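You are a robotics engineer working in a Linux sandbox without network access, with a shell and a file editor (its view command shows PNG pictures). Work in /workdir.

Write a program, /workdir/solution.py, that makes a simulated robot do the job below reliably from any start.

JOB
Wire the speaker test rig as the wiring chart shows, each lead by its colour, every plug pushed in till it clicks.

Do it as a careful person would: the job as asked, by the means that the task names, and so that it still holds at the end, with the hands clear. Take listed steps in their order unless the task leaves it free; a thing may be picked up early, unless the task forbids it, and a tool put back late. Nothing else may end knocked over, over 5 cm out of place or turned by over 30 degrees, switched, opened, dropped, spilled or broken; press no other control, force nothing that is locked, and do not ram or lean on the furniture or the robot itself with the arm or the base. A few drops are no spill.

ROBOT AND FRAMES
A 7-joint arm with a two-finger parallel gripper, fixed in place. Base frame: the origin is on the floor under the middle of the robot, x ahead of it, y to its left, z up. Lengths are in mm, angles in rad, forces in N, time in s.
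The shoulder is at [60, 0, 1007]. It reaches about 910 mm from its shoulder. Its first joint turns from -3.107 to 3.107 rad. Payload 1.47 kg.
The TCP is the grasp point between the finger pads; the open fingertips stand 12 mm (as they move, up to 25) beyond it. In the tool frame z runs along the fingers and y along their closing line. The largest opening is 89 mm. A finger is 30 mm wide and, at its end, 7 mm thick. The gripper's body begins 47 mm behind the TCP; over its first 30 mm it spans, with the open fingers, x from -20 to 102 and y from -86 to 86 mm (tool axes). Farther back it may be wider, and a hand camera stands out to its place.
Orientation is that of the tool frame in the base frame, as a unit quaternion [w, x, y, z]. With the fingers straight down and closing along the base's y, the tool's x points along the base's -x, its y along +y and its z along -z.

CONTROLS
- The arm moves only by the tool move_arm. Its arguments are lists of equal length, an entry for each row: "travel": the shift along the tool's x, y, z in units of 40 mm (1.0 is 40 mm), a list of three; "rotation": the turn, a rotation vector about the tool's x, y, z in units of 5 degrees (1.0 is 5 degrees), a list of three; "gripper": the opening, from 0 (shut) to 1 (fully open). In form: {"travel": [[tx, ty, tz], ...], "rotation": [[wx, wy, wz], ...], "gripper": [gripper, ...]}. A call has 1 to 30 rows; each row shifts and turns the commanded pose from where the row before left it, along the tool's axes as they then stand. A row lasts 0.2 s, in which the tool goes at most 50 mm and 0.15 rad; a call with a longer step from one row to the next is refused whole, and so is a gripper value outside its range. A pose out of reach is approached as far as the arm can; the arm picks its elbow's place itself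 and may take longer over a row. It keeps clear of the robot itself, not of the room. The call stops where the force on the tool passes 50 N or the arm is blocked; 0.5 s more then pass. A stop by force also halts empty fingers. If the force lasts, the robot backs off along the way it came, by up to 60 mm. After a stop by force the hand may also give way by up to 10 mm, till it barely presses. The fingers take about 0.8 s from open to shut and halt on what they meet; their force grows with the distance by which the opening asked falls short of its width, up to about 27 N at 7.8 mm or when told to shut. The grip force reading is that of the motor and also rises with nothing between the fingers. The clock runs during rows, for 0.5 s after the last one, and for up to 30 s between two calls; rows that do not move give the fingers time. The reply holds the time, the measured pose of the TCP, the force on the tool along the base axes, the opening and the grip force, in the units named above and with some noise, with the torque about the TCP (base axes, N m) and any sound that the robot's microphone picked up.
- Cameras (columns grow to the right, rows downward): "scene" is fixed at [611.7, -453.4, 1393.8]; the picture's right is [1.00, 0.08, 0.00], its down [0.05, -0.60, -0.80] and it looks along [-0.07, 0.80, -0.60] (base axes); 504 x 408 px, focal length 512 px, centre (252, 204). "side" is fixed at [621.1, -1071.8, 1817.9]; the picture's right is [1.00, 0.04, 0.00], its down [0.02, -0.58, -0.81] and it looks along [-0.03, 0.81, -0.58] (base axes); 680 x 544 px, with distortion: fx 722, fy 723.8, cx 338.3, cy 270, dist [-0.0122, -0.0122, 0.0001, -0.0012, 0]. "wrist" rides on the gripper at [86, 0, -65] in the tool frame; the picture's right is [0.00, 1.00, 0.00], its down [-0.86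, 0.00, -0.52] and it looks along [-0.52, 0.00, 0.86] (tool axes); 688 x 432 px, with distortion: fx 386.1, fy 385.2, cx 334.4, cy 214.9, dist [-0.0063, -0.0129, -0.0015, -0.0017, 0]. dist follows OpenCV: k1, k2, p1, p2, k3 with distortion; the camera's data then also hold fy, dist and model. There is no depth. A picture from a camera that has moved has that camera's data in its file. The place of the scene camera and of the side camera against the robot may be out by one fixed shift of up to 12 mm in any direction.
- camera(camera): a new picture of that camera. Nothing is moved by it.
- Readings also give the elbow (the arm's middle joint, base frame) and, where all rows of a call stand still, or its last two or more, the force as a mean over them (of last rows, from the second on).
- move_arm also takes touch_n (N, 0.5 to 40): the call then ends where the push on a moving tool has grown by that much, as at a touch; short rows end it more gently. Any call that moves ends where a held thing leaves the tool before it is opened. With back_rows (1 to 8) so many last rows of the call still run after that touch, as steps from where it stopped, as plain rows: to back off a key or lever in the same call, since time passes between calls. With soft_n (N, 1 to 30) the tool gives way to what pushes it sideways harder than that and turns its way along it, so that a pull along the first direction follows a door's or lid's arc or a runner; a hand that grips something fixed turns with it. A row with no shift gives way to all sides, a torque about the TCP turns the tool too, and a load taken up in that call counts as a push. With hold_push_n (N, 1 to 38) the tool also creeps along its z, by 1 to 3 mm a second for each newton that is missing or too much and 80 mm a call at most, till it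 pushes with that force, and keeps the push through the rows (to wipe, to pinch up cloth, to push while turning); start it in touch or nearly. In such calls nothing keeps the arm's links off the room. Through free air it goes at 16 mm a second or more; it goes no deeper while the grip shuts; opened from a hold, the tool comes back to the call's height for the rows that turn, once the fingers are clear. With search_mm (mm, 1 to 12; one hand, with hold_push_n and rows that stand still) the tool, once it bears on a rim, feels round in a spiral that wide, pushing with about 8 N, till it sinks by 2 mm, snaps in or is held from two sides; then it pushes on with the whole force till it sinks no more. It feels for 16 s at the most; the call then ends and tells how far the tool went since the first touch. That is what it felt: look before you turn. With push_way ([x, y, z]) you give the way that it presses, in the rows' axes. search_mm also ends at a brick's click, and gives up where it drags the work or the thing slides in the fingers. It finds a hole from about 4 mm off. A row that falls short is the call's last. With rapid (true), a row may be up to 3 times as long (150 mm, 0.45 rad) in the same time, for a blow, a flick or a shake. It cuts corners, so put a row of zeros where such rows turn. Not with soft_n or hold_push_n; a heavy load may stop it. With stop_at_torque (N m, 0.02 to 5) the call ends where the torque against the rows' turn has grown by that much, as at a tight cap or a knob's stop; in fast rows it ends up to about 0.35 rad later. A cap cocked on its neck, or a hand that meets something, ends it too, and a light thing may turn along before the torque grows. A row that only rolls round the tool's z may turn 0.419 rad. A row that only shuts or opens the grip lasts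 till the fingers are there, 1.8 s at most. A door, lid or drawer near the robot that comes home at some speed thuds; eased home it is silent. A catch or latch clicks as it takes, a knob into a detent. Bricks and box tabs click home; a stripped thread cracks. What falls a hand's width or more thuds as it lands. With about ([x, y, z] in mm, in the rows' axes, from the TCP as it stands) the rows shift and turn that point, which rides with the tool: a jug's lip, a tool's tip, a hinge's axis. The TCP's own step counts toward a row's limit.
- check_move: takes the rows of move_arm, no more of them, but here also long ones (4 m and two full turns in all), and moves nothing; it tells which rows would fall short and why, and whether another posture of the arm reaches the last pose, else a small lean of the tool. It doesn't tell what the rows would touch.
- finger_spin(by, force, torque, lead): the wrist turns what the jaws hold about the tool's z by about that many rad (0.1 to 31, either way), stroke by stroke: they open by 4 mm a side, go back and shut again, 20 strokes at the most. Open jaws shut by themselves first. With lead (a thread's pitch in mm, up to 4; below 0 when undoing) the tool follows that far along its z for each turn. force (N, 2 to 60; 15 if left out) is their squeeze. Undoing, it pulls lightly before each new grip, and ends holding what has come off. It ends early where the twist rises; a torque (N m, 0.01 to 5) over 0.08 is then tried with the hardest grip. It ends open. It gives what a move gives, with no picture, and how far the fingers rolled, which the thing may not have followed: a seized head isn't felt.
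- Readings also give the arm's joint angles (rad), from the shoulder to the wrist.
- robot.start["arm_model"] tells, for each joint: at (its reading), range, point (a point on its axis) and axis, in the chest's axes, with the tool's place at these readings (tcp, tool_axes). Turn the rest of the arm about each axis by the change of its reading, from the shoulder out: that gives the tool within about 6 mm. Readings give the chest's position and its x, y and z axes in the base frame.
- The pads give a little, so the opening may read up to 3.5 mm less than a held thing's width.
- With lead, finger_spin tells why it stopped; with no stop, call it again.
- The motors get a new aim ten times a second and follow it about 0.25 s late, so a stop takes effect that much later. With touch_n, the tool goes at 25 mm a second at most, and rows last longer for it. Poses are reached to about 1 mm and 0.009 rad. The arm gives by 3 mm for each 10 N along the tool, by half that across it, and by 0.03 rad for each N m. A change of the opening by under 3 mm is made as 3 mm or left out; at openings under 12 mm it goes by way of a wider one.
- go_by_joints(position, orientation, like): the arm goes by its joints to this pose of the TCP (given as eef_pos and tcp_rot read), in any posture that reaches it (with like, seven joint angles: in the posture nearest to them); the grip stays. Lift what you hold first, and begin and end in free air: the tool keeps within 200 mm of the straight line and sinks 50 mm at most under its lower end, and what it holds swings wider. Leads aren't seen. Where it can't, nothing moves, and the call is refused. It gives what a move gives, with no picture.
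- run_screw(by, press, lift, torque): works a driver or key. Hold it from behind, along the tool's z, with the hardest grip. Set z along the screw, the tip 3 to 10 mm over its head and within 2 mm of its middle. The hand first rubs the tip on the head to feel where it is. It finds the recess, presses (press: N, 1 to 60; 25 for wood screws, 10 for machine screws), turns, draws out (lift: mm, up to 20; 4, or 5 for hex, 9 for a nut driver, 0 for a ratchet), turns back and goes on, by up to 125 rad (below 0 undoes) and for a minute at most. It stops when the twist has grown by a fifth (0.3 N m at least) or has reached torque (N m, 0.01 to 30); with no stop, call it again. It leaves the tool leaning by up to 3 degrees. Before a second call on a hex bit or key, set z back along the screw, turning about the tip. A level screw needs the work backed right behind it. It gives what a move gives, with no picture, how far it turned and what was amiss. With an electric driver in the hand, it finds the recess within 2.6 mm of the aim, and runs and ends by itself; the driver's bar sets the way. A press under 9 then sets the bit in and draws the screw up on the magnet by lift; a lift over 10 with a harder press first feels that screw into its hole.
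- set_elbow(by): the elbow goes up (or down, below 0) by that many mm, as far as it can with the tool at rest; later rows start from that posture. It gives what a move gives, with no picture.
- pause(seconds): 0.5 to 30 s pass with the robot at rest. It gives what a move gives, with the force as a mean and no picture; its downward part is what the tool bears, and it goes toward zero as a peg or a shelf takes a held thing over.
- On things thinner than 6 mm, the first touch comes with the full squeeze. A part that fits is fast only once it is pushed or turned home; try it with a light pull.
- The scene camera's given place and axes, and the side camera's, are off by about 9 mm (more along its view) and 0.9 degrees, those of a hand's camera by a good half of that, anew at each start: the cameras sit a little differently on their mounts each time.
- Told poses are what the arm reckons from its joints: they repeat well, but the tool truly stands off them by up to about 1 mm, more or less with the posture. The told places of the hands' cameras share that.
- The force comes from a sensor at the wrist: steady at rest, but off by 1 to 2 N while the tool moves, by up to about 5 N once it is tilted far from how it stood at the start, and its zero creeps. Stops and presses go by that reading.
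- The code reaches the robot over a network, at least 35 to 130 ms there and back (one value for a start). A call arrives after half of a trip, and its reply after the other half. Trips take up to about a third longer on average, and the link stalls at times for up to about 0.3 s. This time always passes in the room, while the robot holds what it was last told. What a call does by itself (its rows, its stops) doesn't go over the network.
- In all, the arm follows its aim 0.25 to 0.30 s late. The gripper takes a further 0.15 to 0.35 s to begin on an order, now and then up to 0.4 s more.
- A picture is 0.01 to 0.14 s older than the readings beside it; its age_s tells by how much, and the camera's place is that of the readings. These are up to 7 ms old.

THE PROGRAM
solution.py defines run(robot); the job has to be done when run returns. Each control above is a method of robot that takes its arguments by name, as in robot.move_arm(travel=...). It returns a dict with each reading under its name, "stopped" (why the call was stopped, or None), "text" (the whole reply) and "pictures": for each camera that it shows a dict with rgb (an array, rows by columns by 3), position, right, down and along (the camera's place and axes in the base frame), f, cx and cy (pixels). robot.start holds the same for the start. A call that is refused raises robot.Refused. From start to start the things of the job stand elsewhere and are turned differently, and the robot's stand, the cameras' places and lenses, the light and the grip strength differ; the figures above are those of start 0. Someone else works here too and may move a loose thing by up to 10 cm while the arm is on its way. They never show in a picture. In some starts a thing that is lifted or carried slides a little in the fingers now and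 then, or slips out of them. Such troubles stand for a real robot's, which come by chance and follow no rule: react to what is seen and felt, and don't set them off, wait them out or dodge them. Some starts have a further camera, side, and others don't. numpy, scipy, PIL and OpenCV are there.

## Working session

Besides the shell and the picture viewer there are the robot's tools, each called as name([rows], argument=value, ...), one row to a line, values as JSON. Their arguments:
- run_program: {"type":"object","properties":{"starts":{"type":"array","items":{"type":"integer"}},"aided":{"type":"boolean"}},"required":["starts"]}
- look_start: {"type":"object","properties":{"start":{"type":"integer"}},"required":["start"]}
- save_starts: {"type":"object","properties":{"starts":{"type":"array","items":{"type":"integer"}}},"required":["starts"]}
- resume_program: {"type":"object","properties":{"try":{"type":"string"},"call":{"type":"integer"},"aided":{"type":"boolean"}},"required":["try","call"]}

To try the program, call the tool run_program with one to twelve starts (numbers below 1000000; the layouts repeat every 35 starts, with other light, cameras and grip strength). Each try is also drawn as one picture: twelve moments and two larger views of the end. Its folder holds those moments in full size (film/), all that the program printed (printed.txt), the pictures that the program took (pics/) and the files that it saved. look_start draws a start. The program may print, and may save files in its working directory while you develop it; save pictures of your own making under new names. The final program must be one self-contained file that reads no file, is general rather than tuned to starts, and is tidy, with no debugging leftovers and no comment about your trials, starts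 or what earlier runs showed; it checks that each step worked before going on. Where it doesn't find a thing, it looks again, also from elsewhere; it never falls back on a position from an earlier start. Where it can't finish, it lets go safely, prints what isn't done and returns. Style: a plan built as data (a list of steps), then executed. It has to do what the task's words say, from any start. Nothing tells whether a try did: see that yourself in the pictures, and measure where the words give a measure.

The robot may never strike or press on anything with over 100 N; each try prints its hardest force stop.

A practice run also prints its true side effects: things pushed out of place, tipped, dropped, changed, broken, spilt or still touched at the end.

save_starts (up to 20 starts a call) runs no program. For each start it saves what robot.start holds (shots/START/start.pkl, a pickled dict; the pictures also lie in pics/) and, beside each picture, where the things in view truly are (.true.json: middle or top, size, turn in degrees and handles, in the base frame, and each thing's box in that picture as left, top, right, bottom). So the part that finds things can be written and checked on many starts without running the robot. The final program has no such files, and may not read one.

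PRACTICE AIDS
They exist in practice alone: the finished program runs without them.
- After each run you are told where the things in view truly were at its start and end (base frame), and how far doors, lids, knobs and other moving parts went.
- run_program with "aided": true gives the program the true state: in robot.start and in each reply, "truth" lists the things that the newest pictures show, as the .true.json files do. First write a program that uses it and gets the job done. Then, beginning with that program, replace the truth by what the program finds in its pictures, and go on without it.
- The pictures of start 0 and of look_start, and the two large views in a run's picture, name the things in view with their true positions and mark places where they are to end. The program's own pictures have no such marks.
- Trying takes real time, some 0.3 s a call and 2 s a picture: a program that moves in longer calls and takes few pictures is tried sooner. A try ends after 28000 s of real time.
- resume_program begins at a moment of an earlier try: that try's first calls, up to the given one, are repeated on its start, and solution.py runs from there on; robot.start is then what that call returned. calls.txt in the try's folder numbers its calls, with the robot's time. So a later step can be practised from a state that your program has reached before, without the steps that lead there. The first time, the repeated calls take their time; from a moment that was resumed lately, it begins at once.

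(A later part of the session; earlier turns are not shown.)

View /workdir/tmp/m_scene_0.png

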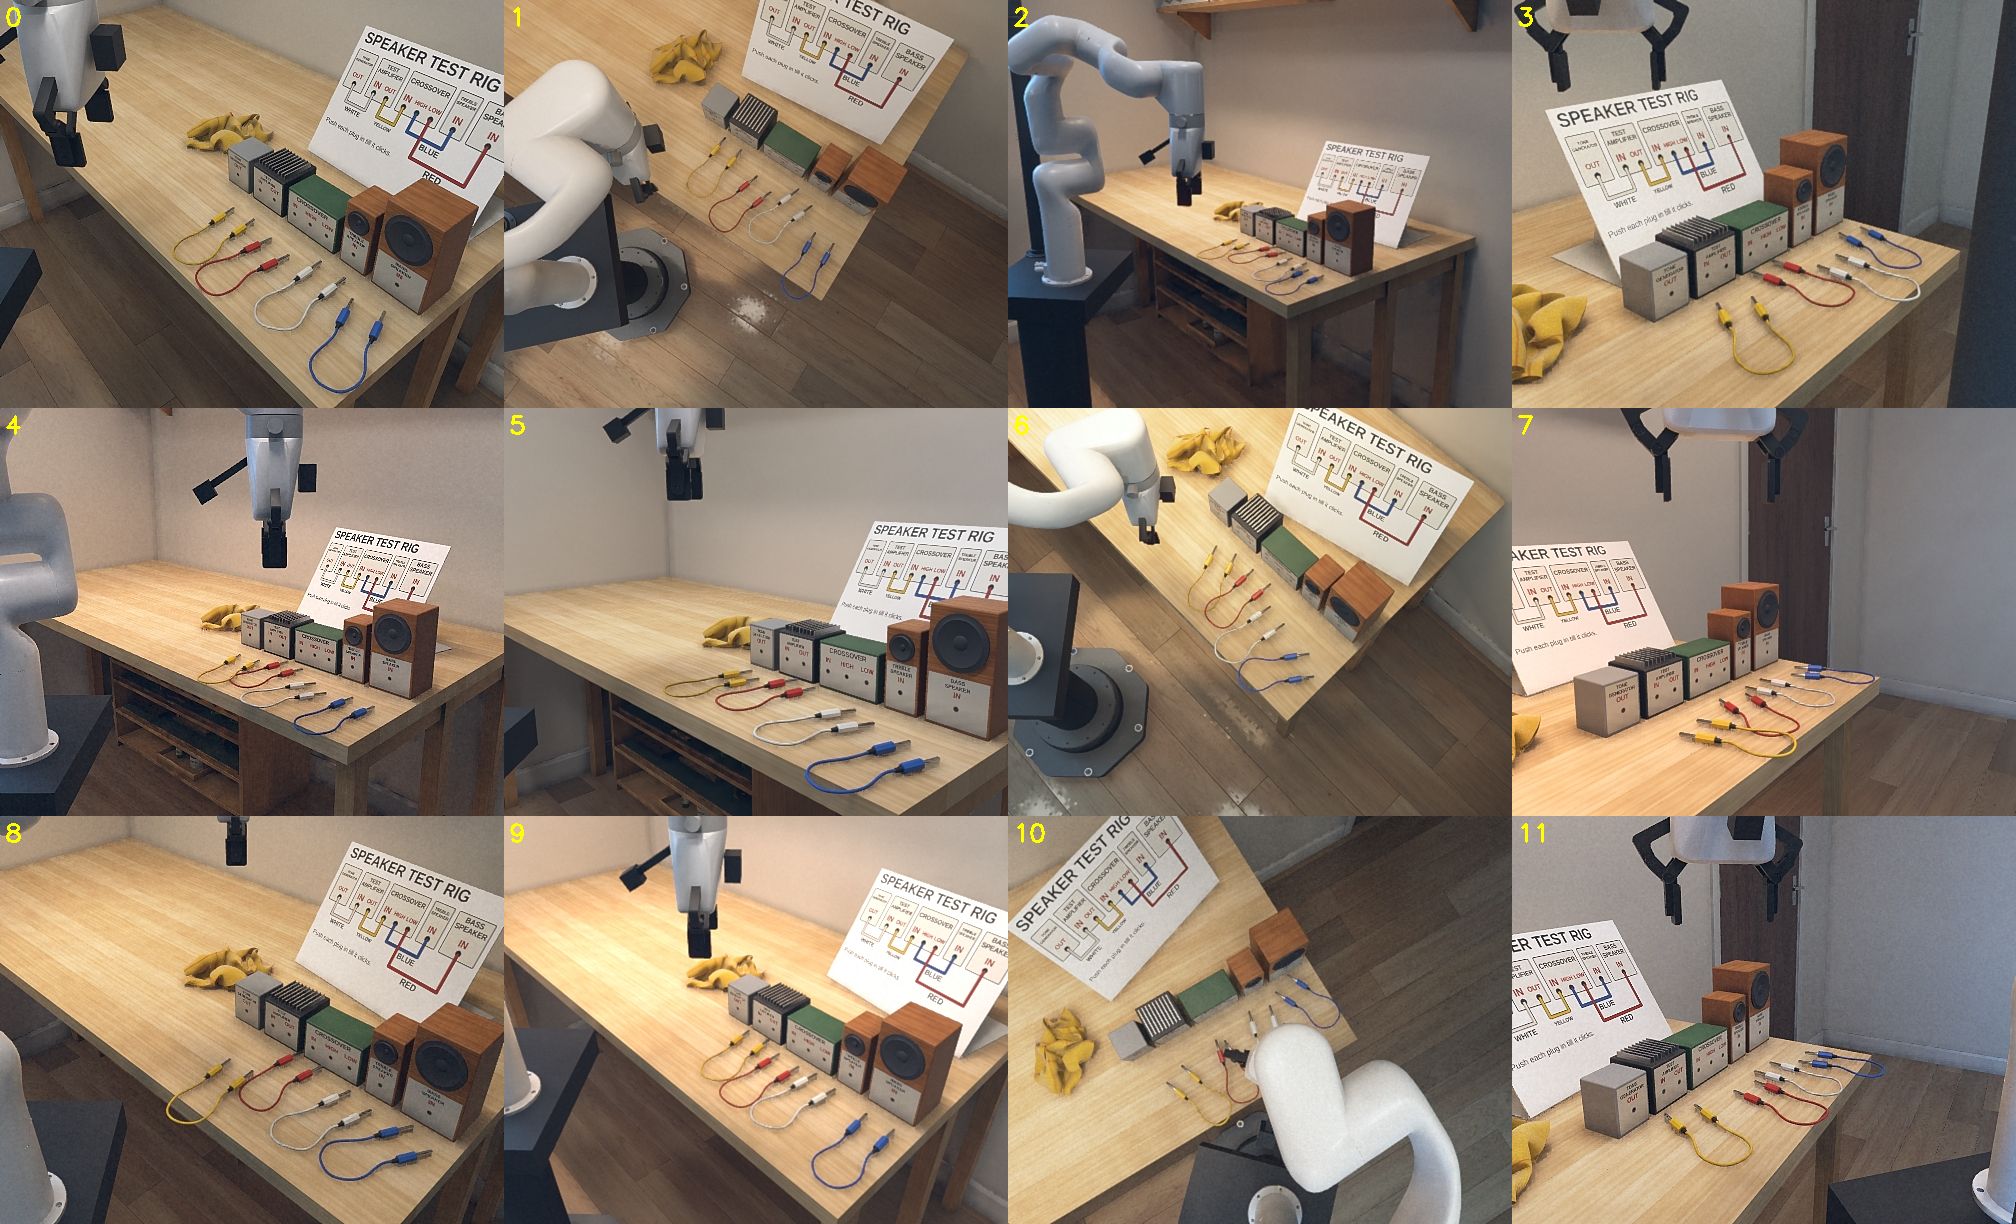

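View /workdir/tmp/m_scene_12.png

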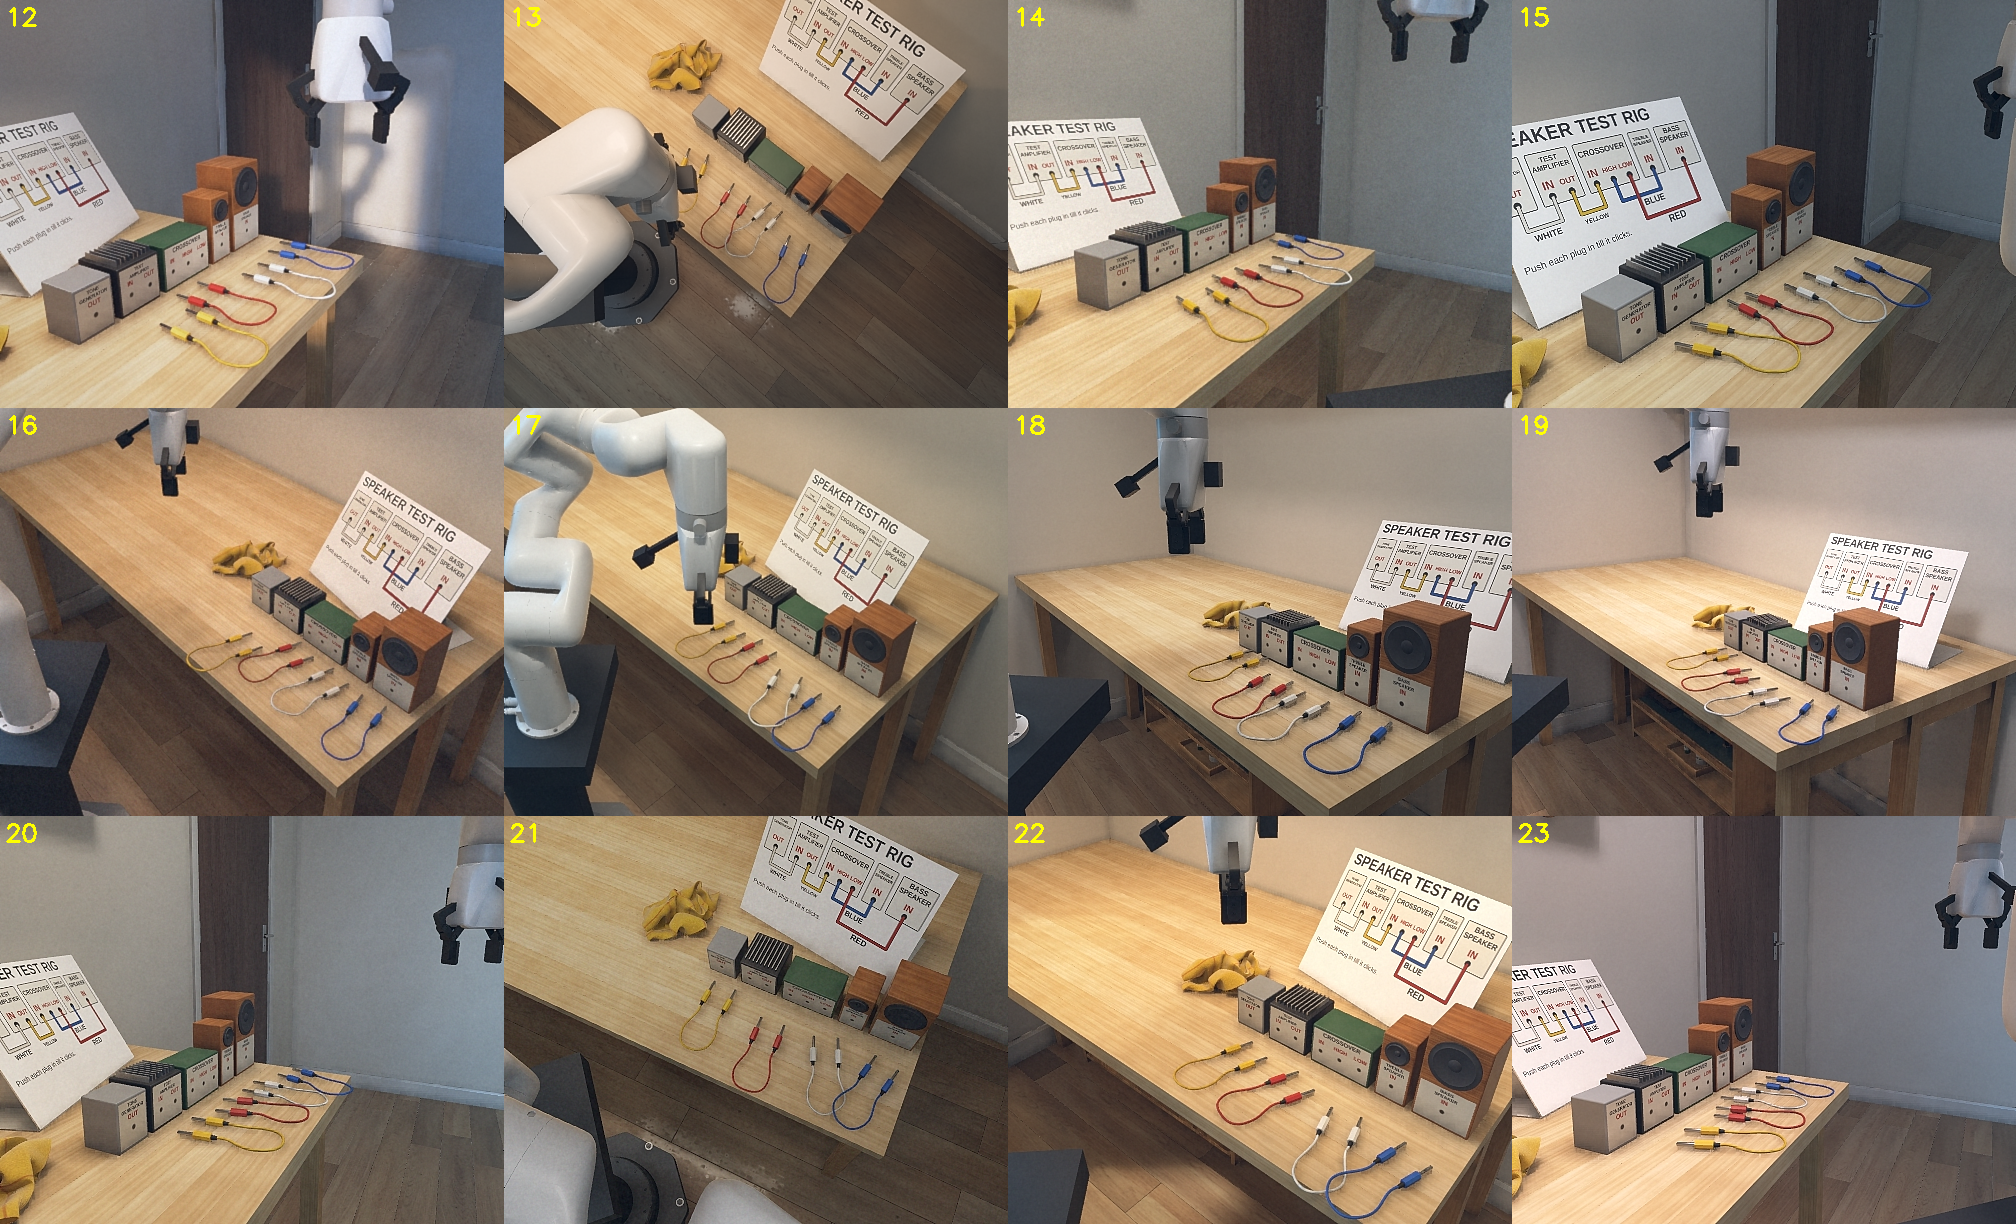

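View /workdir/tmp/m_scene_24.png

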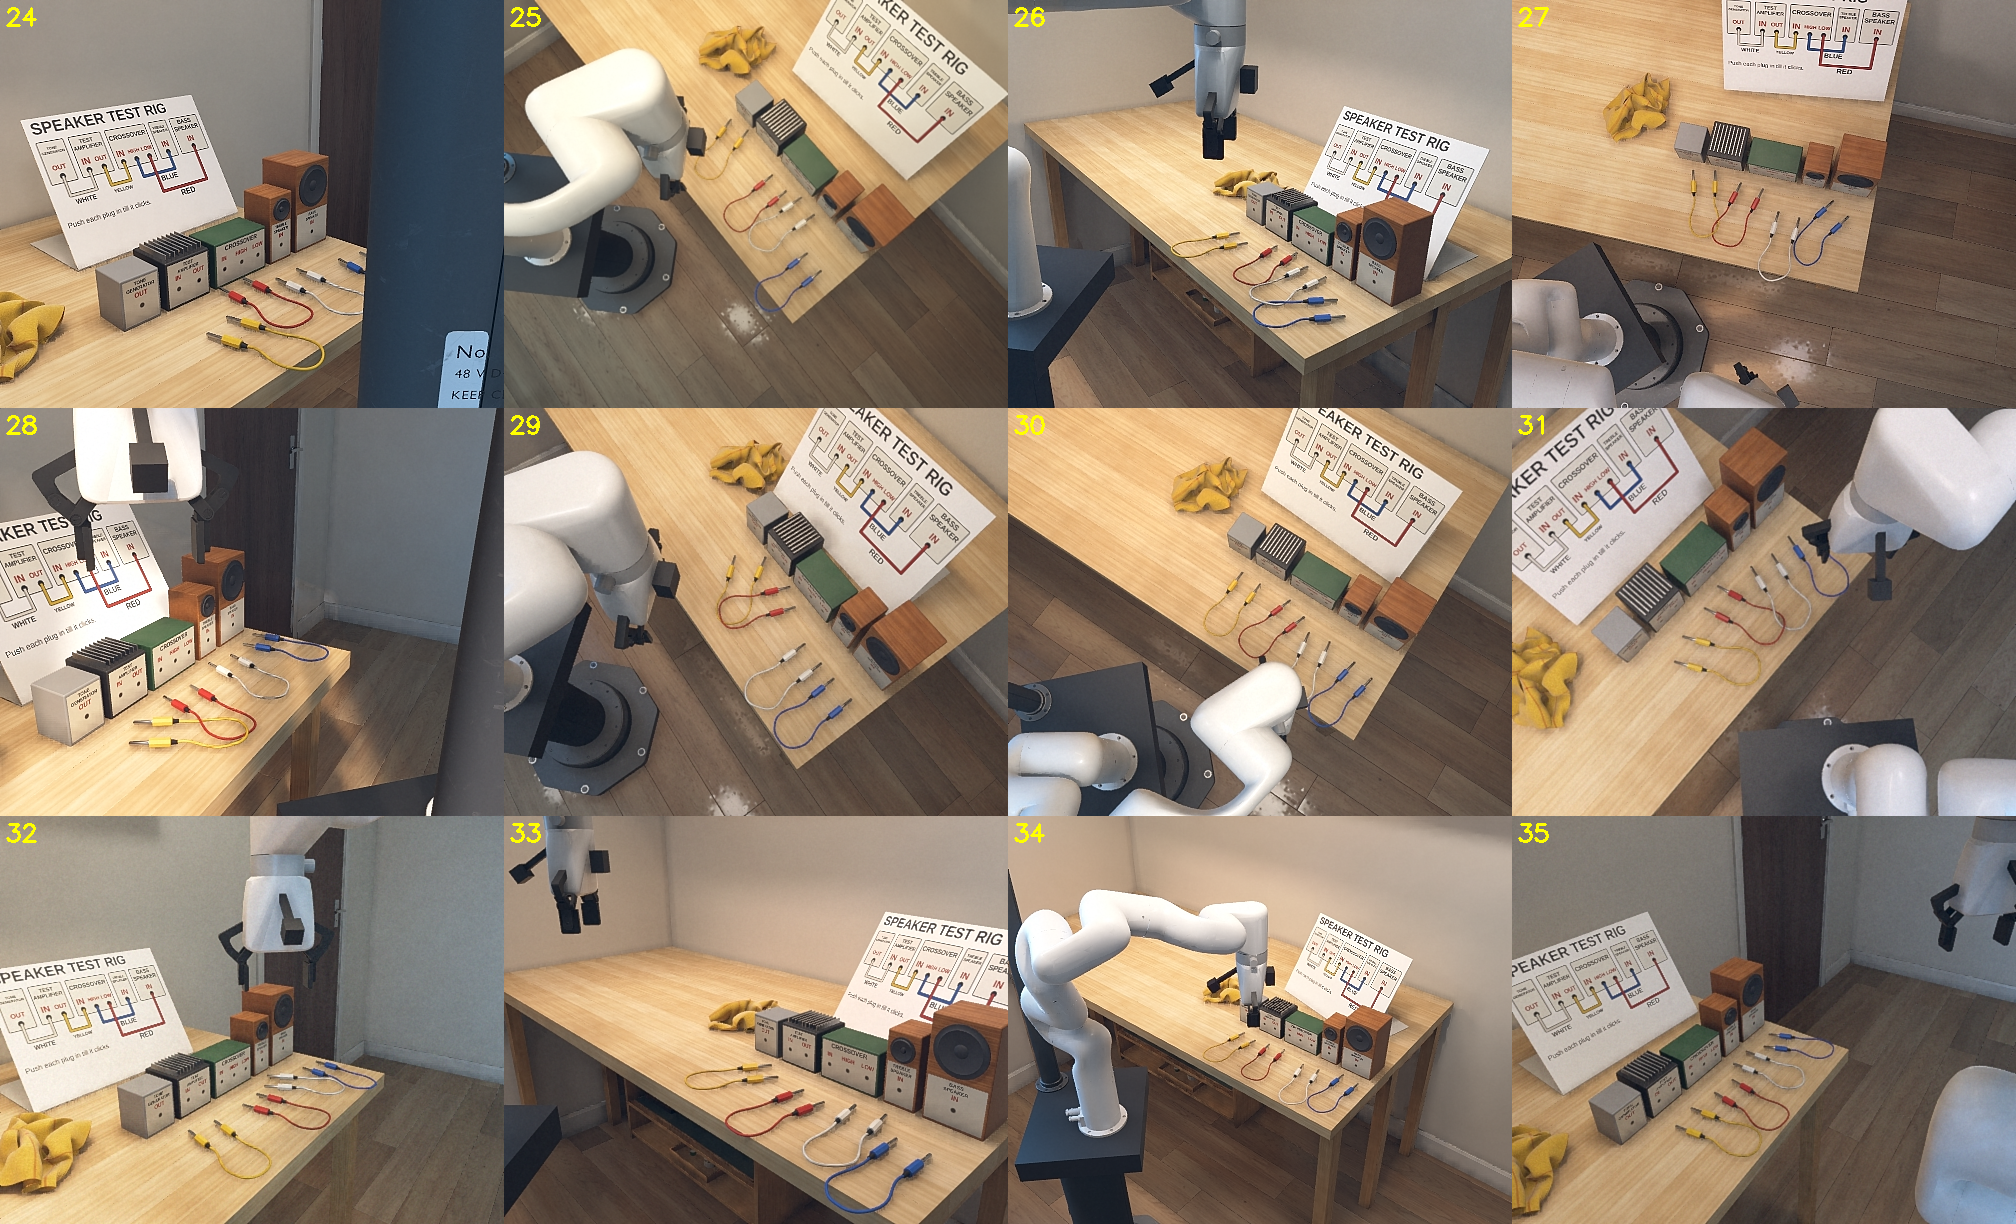

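View /workdir/tmp/m_wrist_0.png

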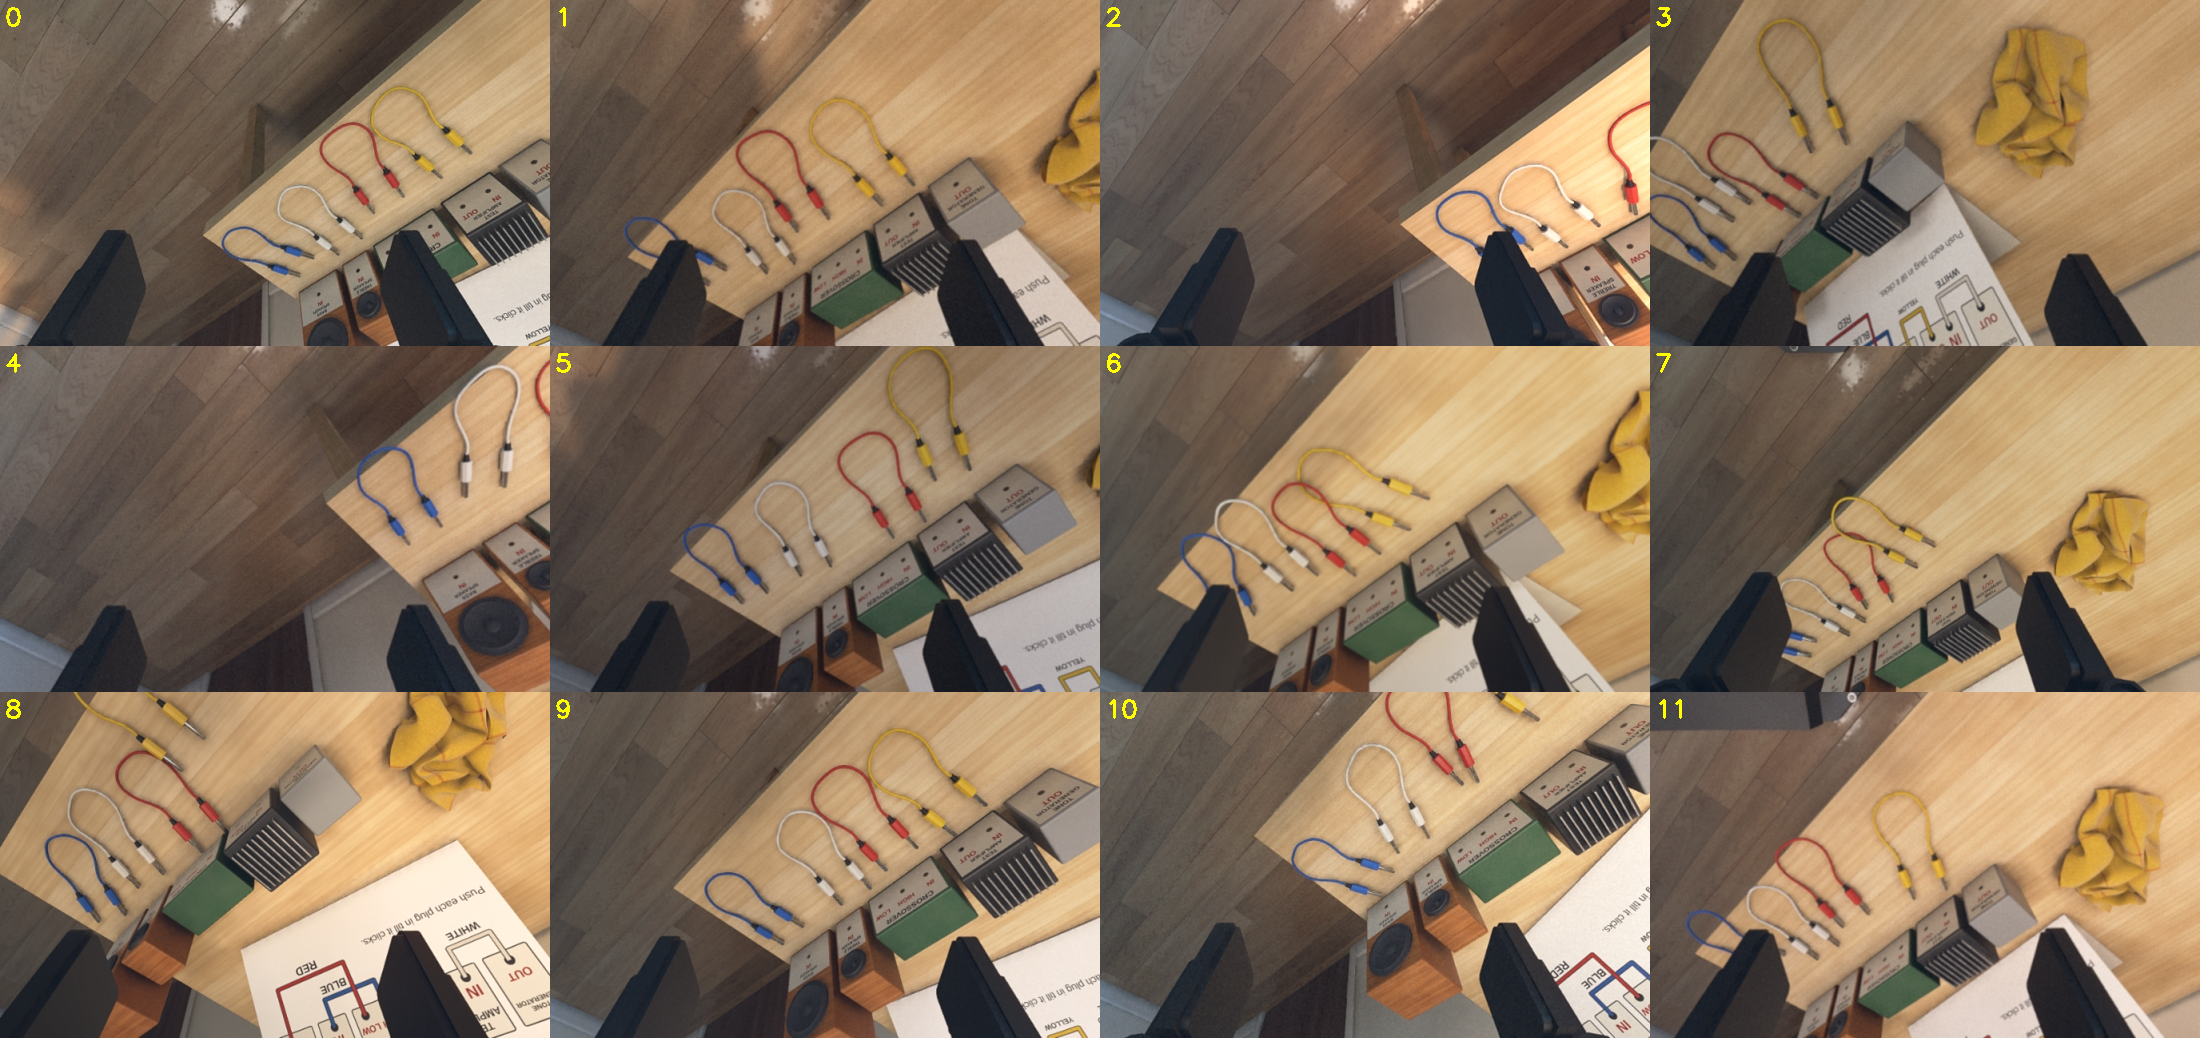

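```bash
cd /workdir; python3 -c "
import cv2, numpy as np
def crop(s,cam,x0,y0,x1,y1,k):
    im=cv2.imread(f'shots/{s}/pics/000_{cam}.png')[y0:y1,x0:x1]
    return cv2.resize(im,None,fx=k,fy=k,interpolation=cv2.INTER_CUBIC)
a=crop(4,'scene',180,0,340,180,4); b=crop(26,'scene',130,0,290,180,4); c=crop(32,'scene',190,0,350,180,4)
d=crop(5,'scene',184,150,504,400,6)
cv2.imwrite('tmp/a.png',np.vstack([np.hstack([a,b,c]),d[:1200]]))
"
```

```text
(no output)
```

View /workdir/tmp/a.png

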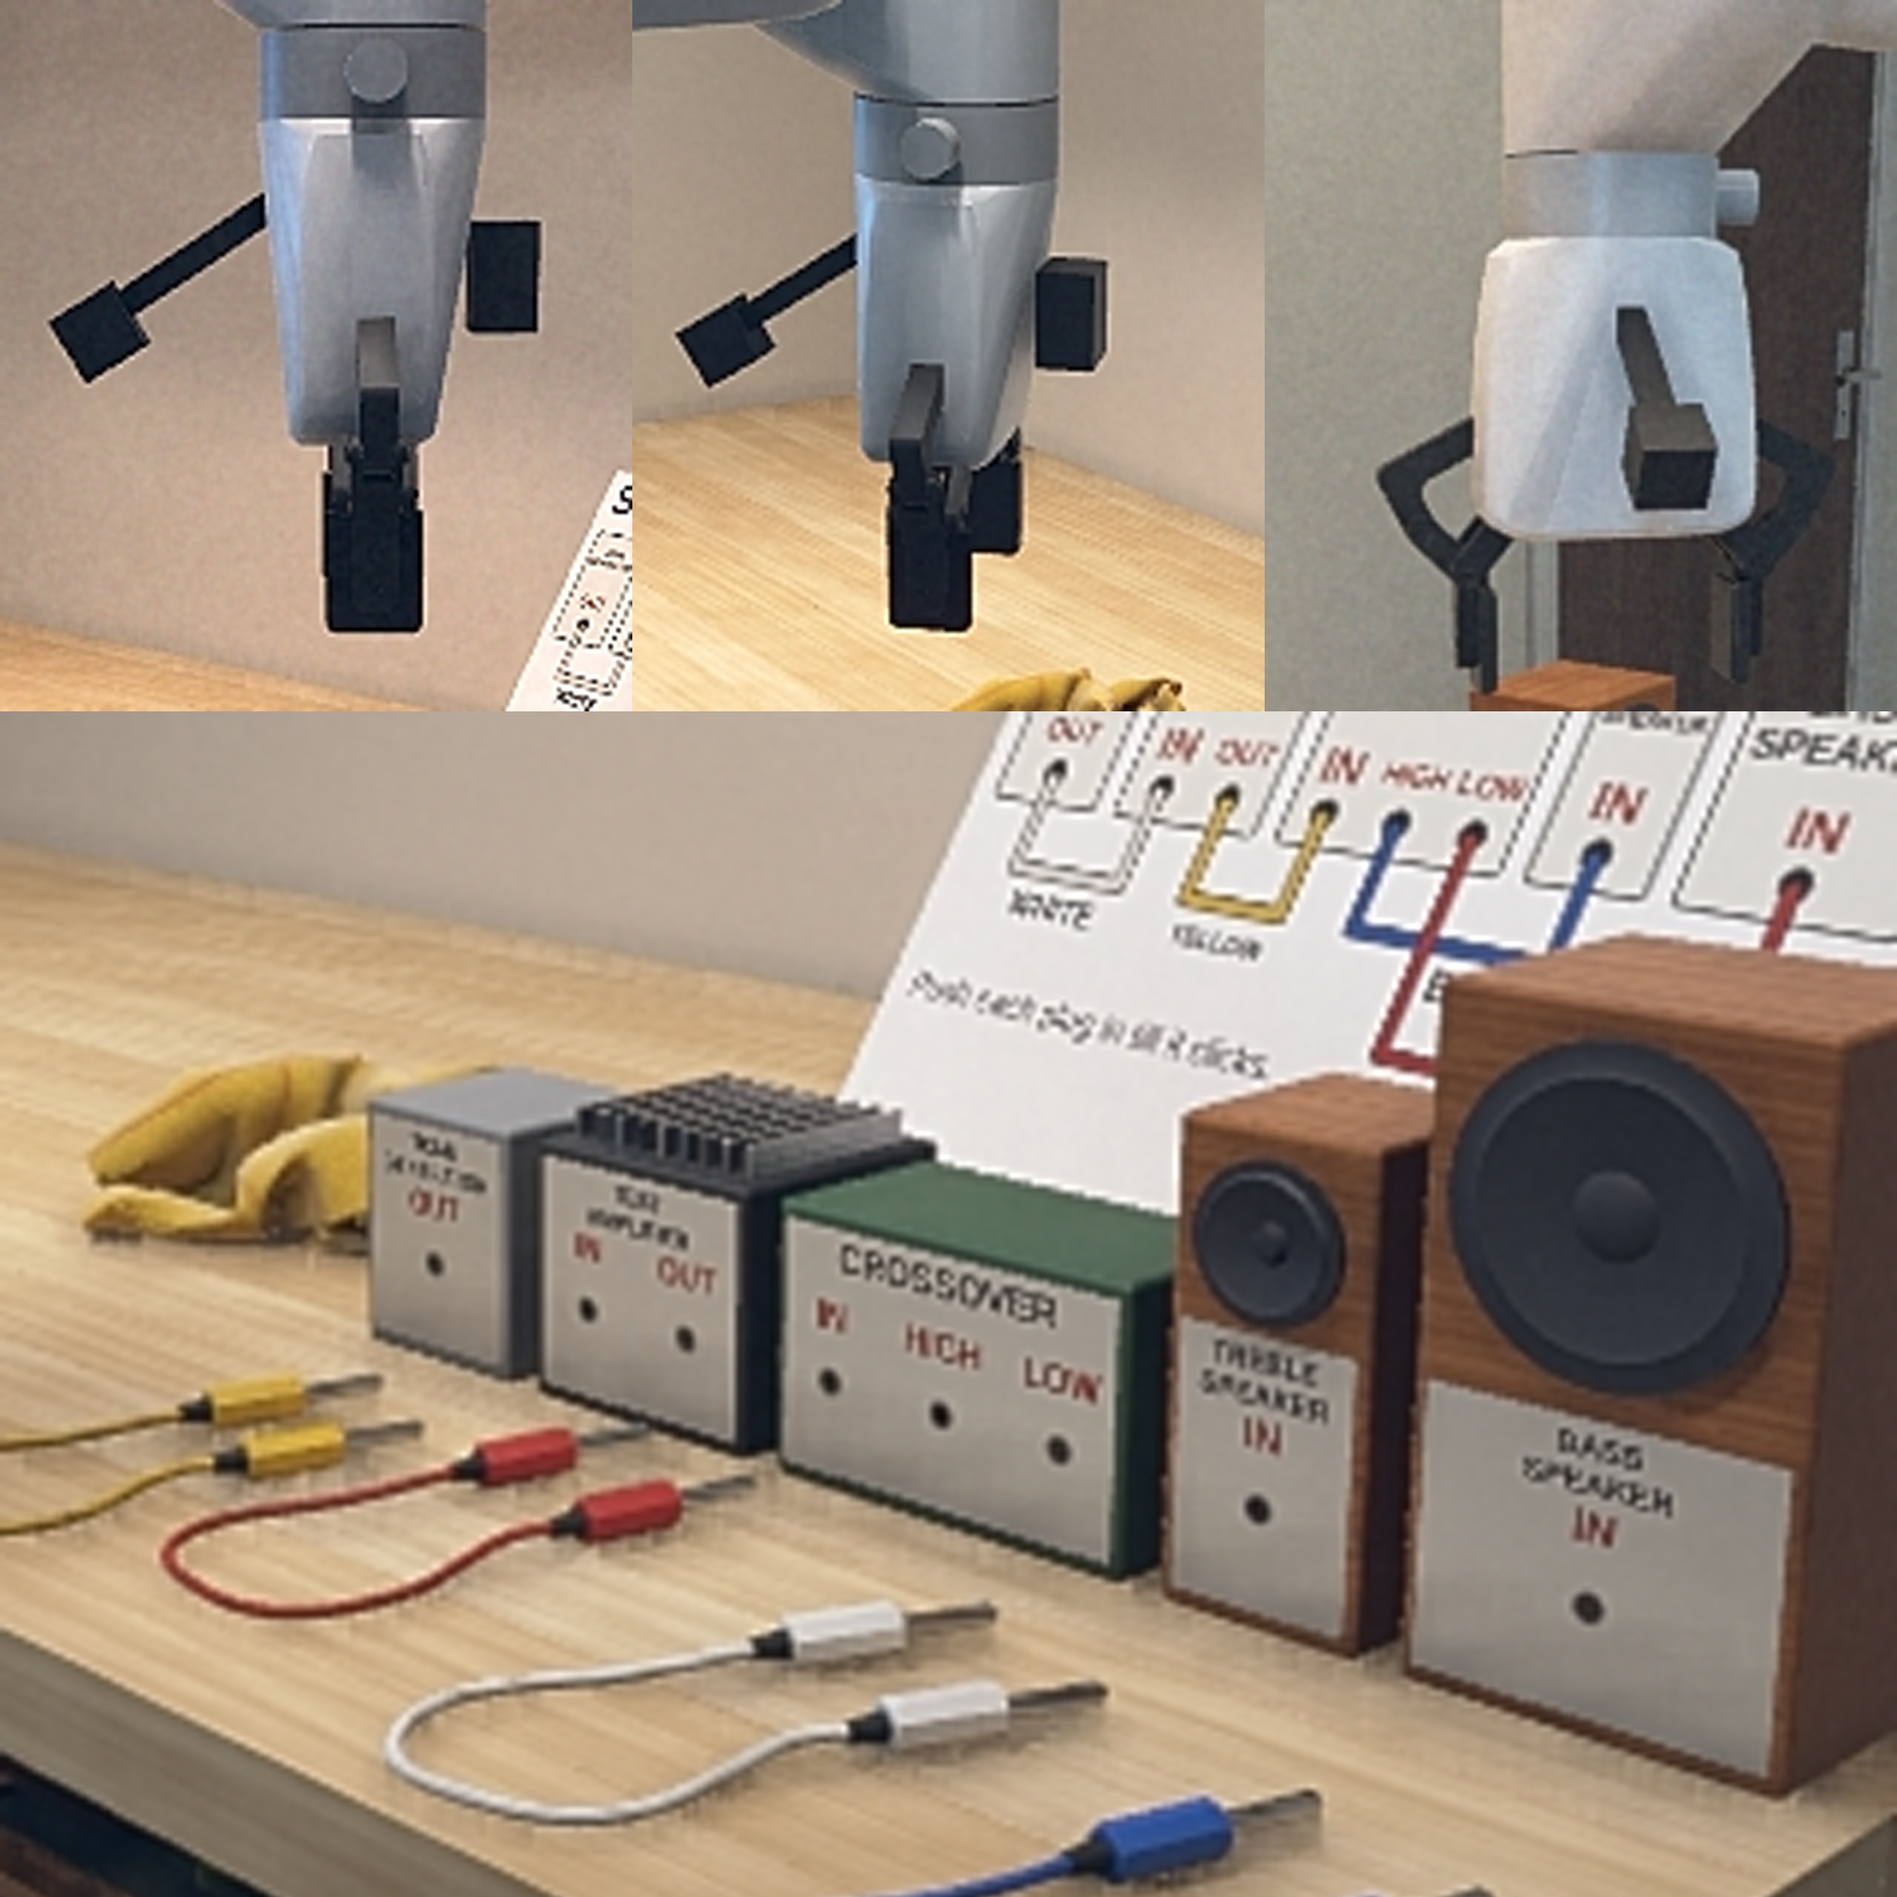

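```bash
cd /workdir; cat > devlib.py <<'EOF'
import numpy as np, pickle, time
from scipy.spatial.transform import Rotation as Rot
def quat_R(q): return Rot.from_quat([q[1],q[2],q[3],q[0]]).as_matrix()
def R_quat(R):
    x,y,z,w=Rot.from_matrix(R).as_quat(); return [w,x,y,z]
def tool_R(head,tilt=0.0,roll=0.0):
    f=np.array([np.cos(head),np.sin(head),0]); up=np.array([0,0,1.])
    z=-up*np.cos(tilt)+f*np.sin(tilt); y=np.cross(up,f); x=np.cross(y,z)
    R=np.column_stack([x,y,z])
    return Rot.from_rotvec(f*roll).as_matrix()@R
class Arm:
    def __init__(s,robot):
        s.r=robot; s.take(robot.start); s.grip=min(1,robot.start['opening']/89); s.log=[]
    def take(s,rep):
        s.last=rep; s.p=np.array(rep['eef_pos'],float); s.R=quat_R(rep['tcp_rot']); return rep
    def rows(s,way,step=45,turn=0.13):
        T,W,G=[],[],[]; p,R=s.p.copy(),s.R.copy()
        for (q,Q,g) in way:
            rv=Rot.from_matrix(R.T@Q).as_rotvec()
            n=int(max(1,np.ceil(np.linalg.norm(q-p)/step),np.ceil(np.linalg.norm(rv)/turn)))
            d=(q-p)/n; dR=Rot.from_rotvec(rv/n).as_matrix()
            for i in range(n):
                T.append((R.T@d/40).tolist()); W.append((rv/n/np.radians(5)).tolist()); G.append(float(g)); R=R@dR; p=p+d
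        return T,W,G
    def go(s,p=None,R=None,mm=None,step=45,turn=0.13,still=0,**kw):
        if mm is not None: s.grip=float(np.clip(mm/89,0,1))
        p=s.p if p is None else np.array(p,float); R=s.R if R is None else R
        T,W,G=s.rows([(p,R,s.grip)],step,turn)
        for i in range(still): T.append([0,0,0]);W.append([0,0,0]);G.append(s.grip)
        for i in range(0,len(T),30):
            rep=s.take(s.r.move_arm(travel=T[i:i+30],rotation=W[i:i+30],gripper=G[i:i+30],**kw))
            if rep['stopped']: break
        return rep
    def say(s,tag=''):
        print(tag,'|',s.last['text'].replace('\n','; '))
    def pic(s,cam='wrist',tag=''):
        rep=s.r.camera(camera=cam)
        s.log.append(dict(tag=tag,cam=cam,rep=rep,p=s.p.copy(),R=s.R.copy()))
        return rep
    def save(s): pickle.dump(s.log,open('log.pkl','wb'))
EOF
cat > exp1.py <<'EOF'
def run(robot):
    a=Arm(robot)
    P=np.array([t['centre'] for t in robot.start['truth'] if 'plug' in t['name']])
    print(robot.start['truth'][:2])
    c=P.mean(0); u,sv,vt=np.linalg.svd(P[:,:2]-c[:2]); r=vt[0]*np.sign(-vt[0][1]); r=np.array([r[0],r[1],0]); f=np.cross([0,0,1],r)
    head=np.arctan2(f[1],f[0]); print(c,np.degrees(head))
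    t0=time.time()
    for (du,dv,z,tilt,dh) in [(0,-40,1000,-20,0),(0,-100,950,0,0),(-130,-40,900,0,0),(-150,10,830,20,0),(-50,10,830,20,0),(50,10,830,20,0),(150,10,830,20,0),(150,-80,880,20,15),(0,-130,900,25,0),(-150,-80,880,20,-15)]:
        p=c+r*du+f*dv; p[2]=z
        R=tool_R(head+np.radians(dh),np.radians(tilt))
        rep=a.go(p,R); print(list(rep.keys()),list(rep.get('pictures',{})))
        a.say(str(p.round(1))); print('err',a.p-p,Rot.from_matrix(R.T@a.R).as_rotvec(),time.time()-t0)
        rep=a.pic(); print(rep['text'], list(rep.keys()))
    a.go(mm=14,still=5); a.say(); a.pic(); a.pic('scene'); a.pic('side')
    a.go(mm=0,still=5); a.say(); a.pic(); a.pic('scene')
    a.save()
EOF
cat devlib.py exp1.py > solution.py
```

```text
(no output)
```

run_program(starts=[0], aided=true)

```text
start 0: the program ran to its end; ended at 21 s after 27 calls; force stops 0; side effects: none; picture: runs/004_start0/film.png
truly, at the start (base frame, mm): white lead middle [621.0, 112.0, 743.0]; white plug middle [663.0, 197.0, 747.0], turned -43.0 degrees; white plug middle [703.0, 161.0, 747.0], turned -43.0 degrees; yellow lead middle [462.0, 245.0, 743.0]; yellow plug middle [495.0, 334.0, 747.0], turned -37.0 degrees; yellow plug middle [538.0, 301.0, 747.0], turned -37.0 degrees; blue lead middle [708.0, 15.0, 743.0]; blue plug middle [721.0, 109.0, 747.0], turned -25.0 degrees; blue plug middle [771.0, 86.0, 747.0], turned -25.0 degrees; red lead middle [514.0, 177.0, 743.0]; red plug middle [569.0, 255.0, 747.0], turned -52.0 degrees; red plug middle [602.0, 212.0, 747.0], turned -52.0 degrees
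truly, at the end (base frame, mm): white lead middle [621.0, 112.0, 743.0]; white plug middle [663.0, 197.0, 747.0], turned -43.0 degrees; white plug middle [703.0, 161.0, 747.0], turned -43.0 degrees; yellow lead middle [462.0, 245.0, 743.0]; yellow plug middle [495.0, 334.0, 747.0], turned -37.0 degrees; yellow plug middle [538.0, 301.0, 747.0], turned -37.0 degrees; blue lead middle [708.0, 15.0, 743.0]; blue plug middle [721.0, 109.0, 747.0], turned -25.0 degrees; blue plug middle [771.0, 86.0, 747.0], turned -25.0 degrees; red lead middle [514.0, 177.0, 743.0]; red plug middle [569.0, 255.0, 747.0], turned -52.0 degrees; red plug middle [602.0, 212.0, 747.0], turned -52.0 degrees; duster middle [477.0, 631.0, 759.0], its own corners [[571.0, 670.0, 741.0], [511.0, 570.0, 741.0], [402.0, 644.0, 748.0], [482.0, 707.0, 751.0]], 18% lying open
 tool's z of", 'chest position', 'chest axes', 'truth', 'pictures'] []
[545.6 110.4 900. ] | time: 13.7; eef_pos: [545.6, 110.6, 900.0]; tcp_rot: [0.198, -0.398, 0.892, 0.087]; wrist_force: [0.0, 0.2, 0.2]; moment: [-0.03, 0.02, 0.0]; opening: 88.7; gripper_force: 0.1; joint angles: [1.862, -1.567, -1.337, 2.264, -1.491, 1.316, -2.978]; elbow: [192.9, -266.0, 1020.2]; joints allow a turn about the tool's z of: [6.109, 0.0]; chest position: [-0.1, -0.1, 1006.8]; chest axes: [[1.0, 0.0, 0.0001], [0.0, 1.0, 0.0], [-0.0001, 0.0, 1.0]]
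err [-0.02270943  0.20730531  0.        ] [ 0.00110768  0.00053542 -0.00330029] 10.895556211471558
taken ['stopped', 'text', 'taken', 'truth', 'pictures']
['stopped', 'text', 'time', 'eef_pos', 'tcp_rot', 'wrist_force', 'moment', 'opening', 'gripper_force', 'joint angles', 'elbow', "joints allow a turn about the tool's z of", 'chest position', 'chest axes', 'truth', 'pictures'] []
[467.8 248.  880. ] | time: 15.3; eef_pos: [468.7, 248.2, 879.9]; tcp_rot: [0.168, -0.279, 0.944, 0.045]; wrist_force: [0.2, 0.2, 0.5]; moment: [-0.03, 0.06, 0.0]; opening: 88.7; gripper_force: 0.1; joint angles: [2.208, -1.386, -1.368, 2.351, -1.573, 1.363, -2.251]; elbow: [271.1, -199.2, 1071.0]; joints allow a turn about the tool's z of: [5.236, -0.698]; chest position: [0.0, -0.0, 1006.8]; chest axes: [[1.0, 0.0001, 0.0], [-0.0001, 1.0, -0.0001], [0.0, 0.0001, 1.0]]
err [ 0.89253109  0.16723722 -0.1       ] [ 0.00871103 -0.00058194 -0.00177069] 12.265790700912476
taken ['stopped', 'text', 'taken', 'truth', 'pictures']
 | time: 18.3; eef_pos: [468.5, 248.0, 880.2]; tcp_rot: [0.168, -0.279, 0.944, 0.047]; wrist_force: [0.2, -0.1, 0.1]; mean force: [0.15, -0.13, 0.05]; moment: [0.01, 0.03, 0.01]; opening: 13.9; gripper_force: 0.1; joint angles: [2.204, -1.386, -1.368, 2.351, -1.571, 1.36, -2.255]; elbow: [270.9, -200.1, 1071.1]; joints allow a turn about the tool's z of: [5.236, -0.698]; chest position: [0.0, -0.1, 1006.8]; chest axes: [[1.0, 0.0, 0.0], [0.0, 1.0, 0.0], [0.0, 0.0, 1.0]]
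 | time: 21.2; eef_pos: [468.5, 248.0, 880.2]; tcp_rot: [0.168, -0.279, 0.944, 0.047]; wrist_force: [0.2, -0.1, 0.1]; mean force: [0.15, -0.11, 0.1]; moment: [0.01, 0.03, 0.01]; opening: 0.0; gripper_force: 21.8; joint angles: [2.204, -1.386, -1.368, 2.351, -1.571, 1.36, -2.255]; elbow: [270.9, -200.1, 1071.1]; joints allow a turn about the tool's z of: [5.236, -0.698]; chest position: [0.0, -0.1, 1006.8]; chest axes: [[1.0, 0.0, 0.0], [0.0, 1.0, 0.0], [0.0, 0.0, 1.0]]
```

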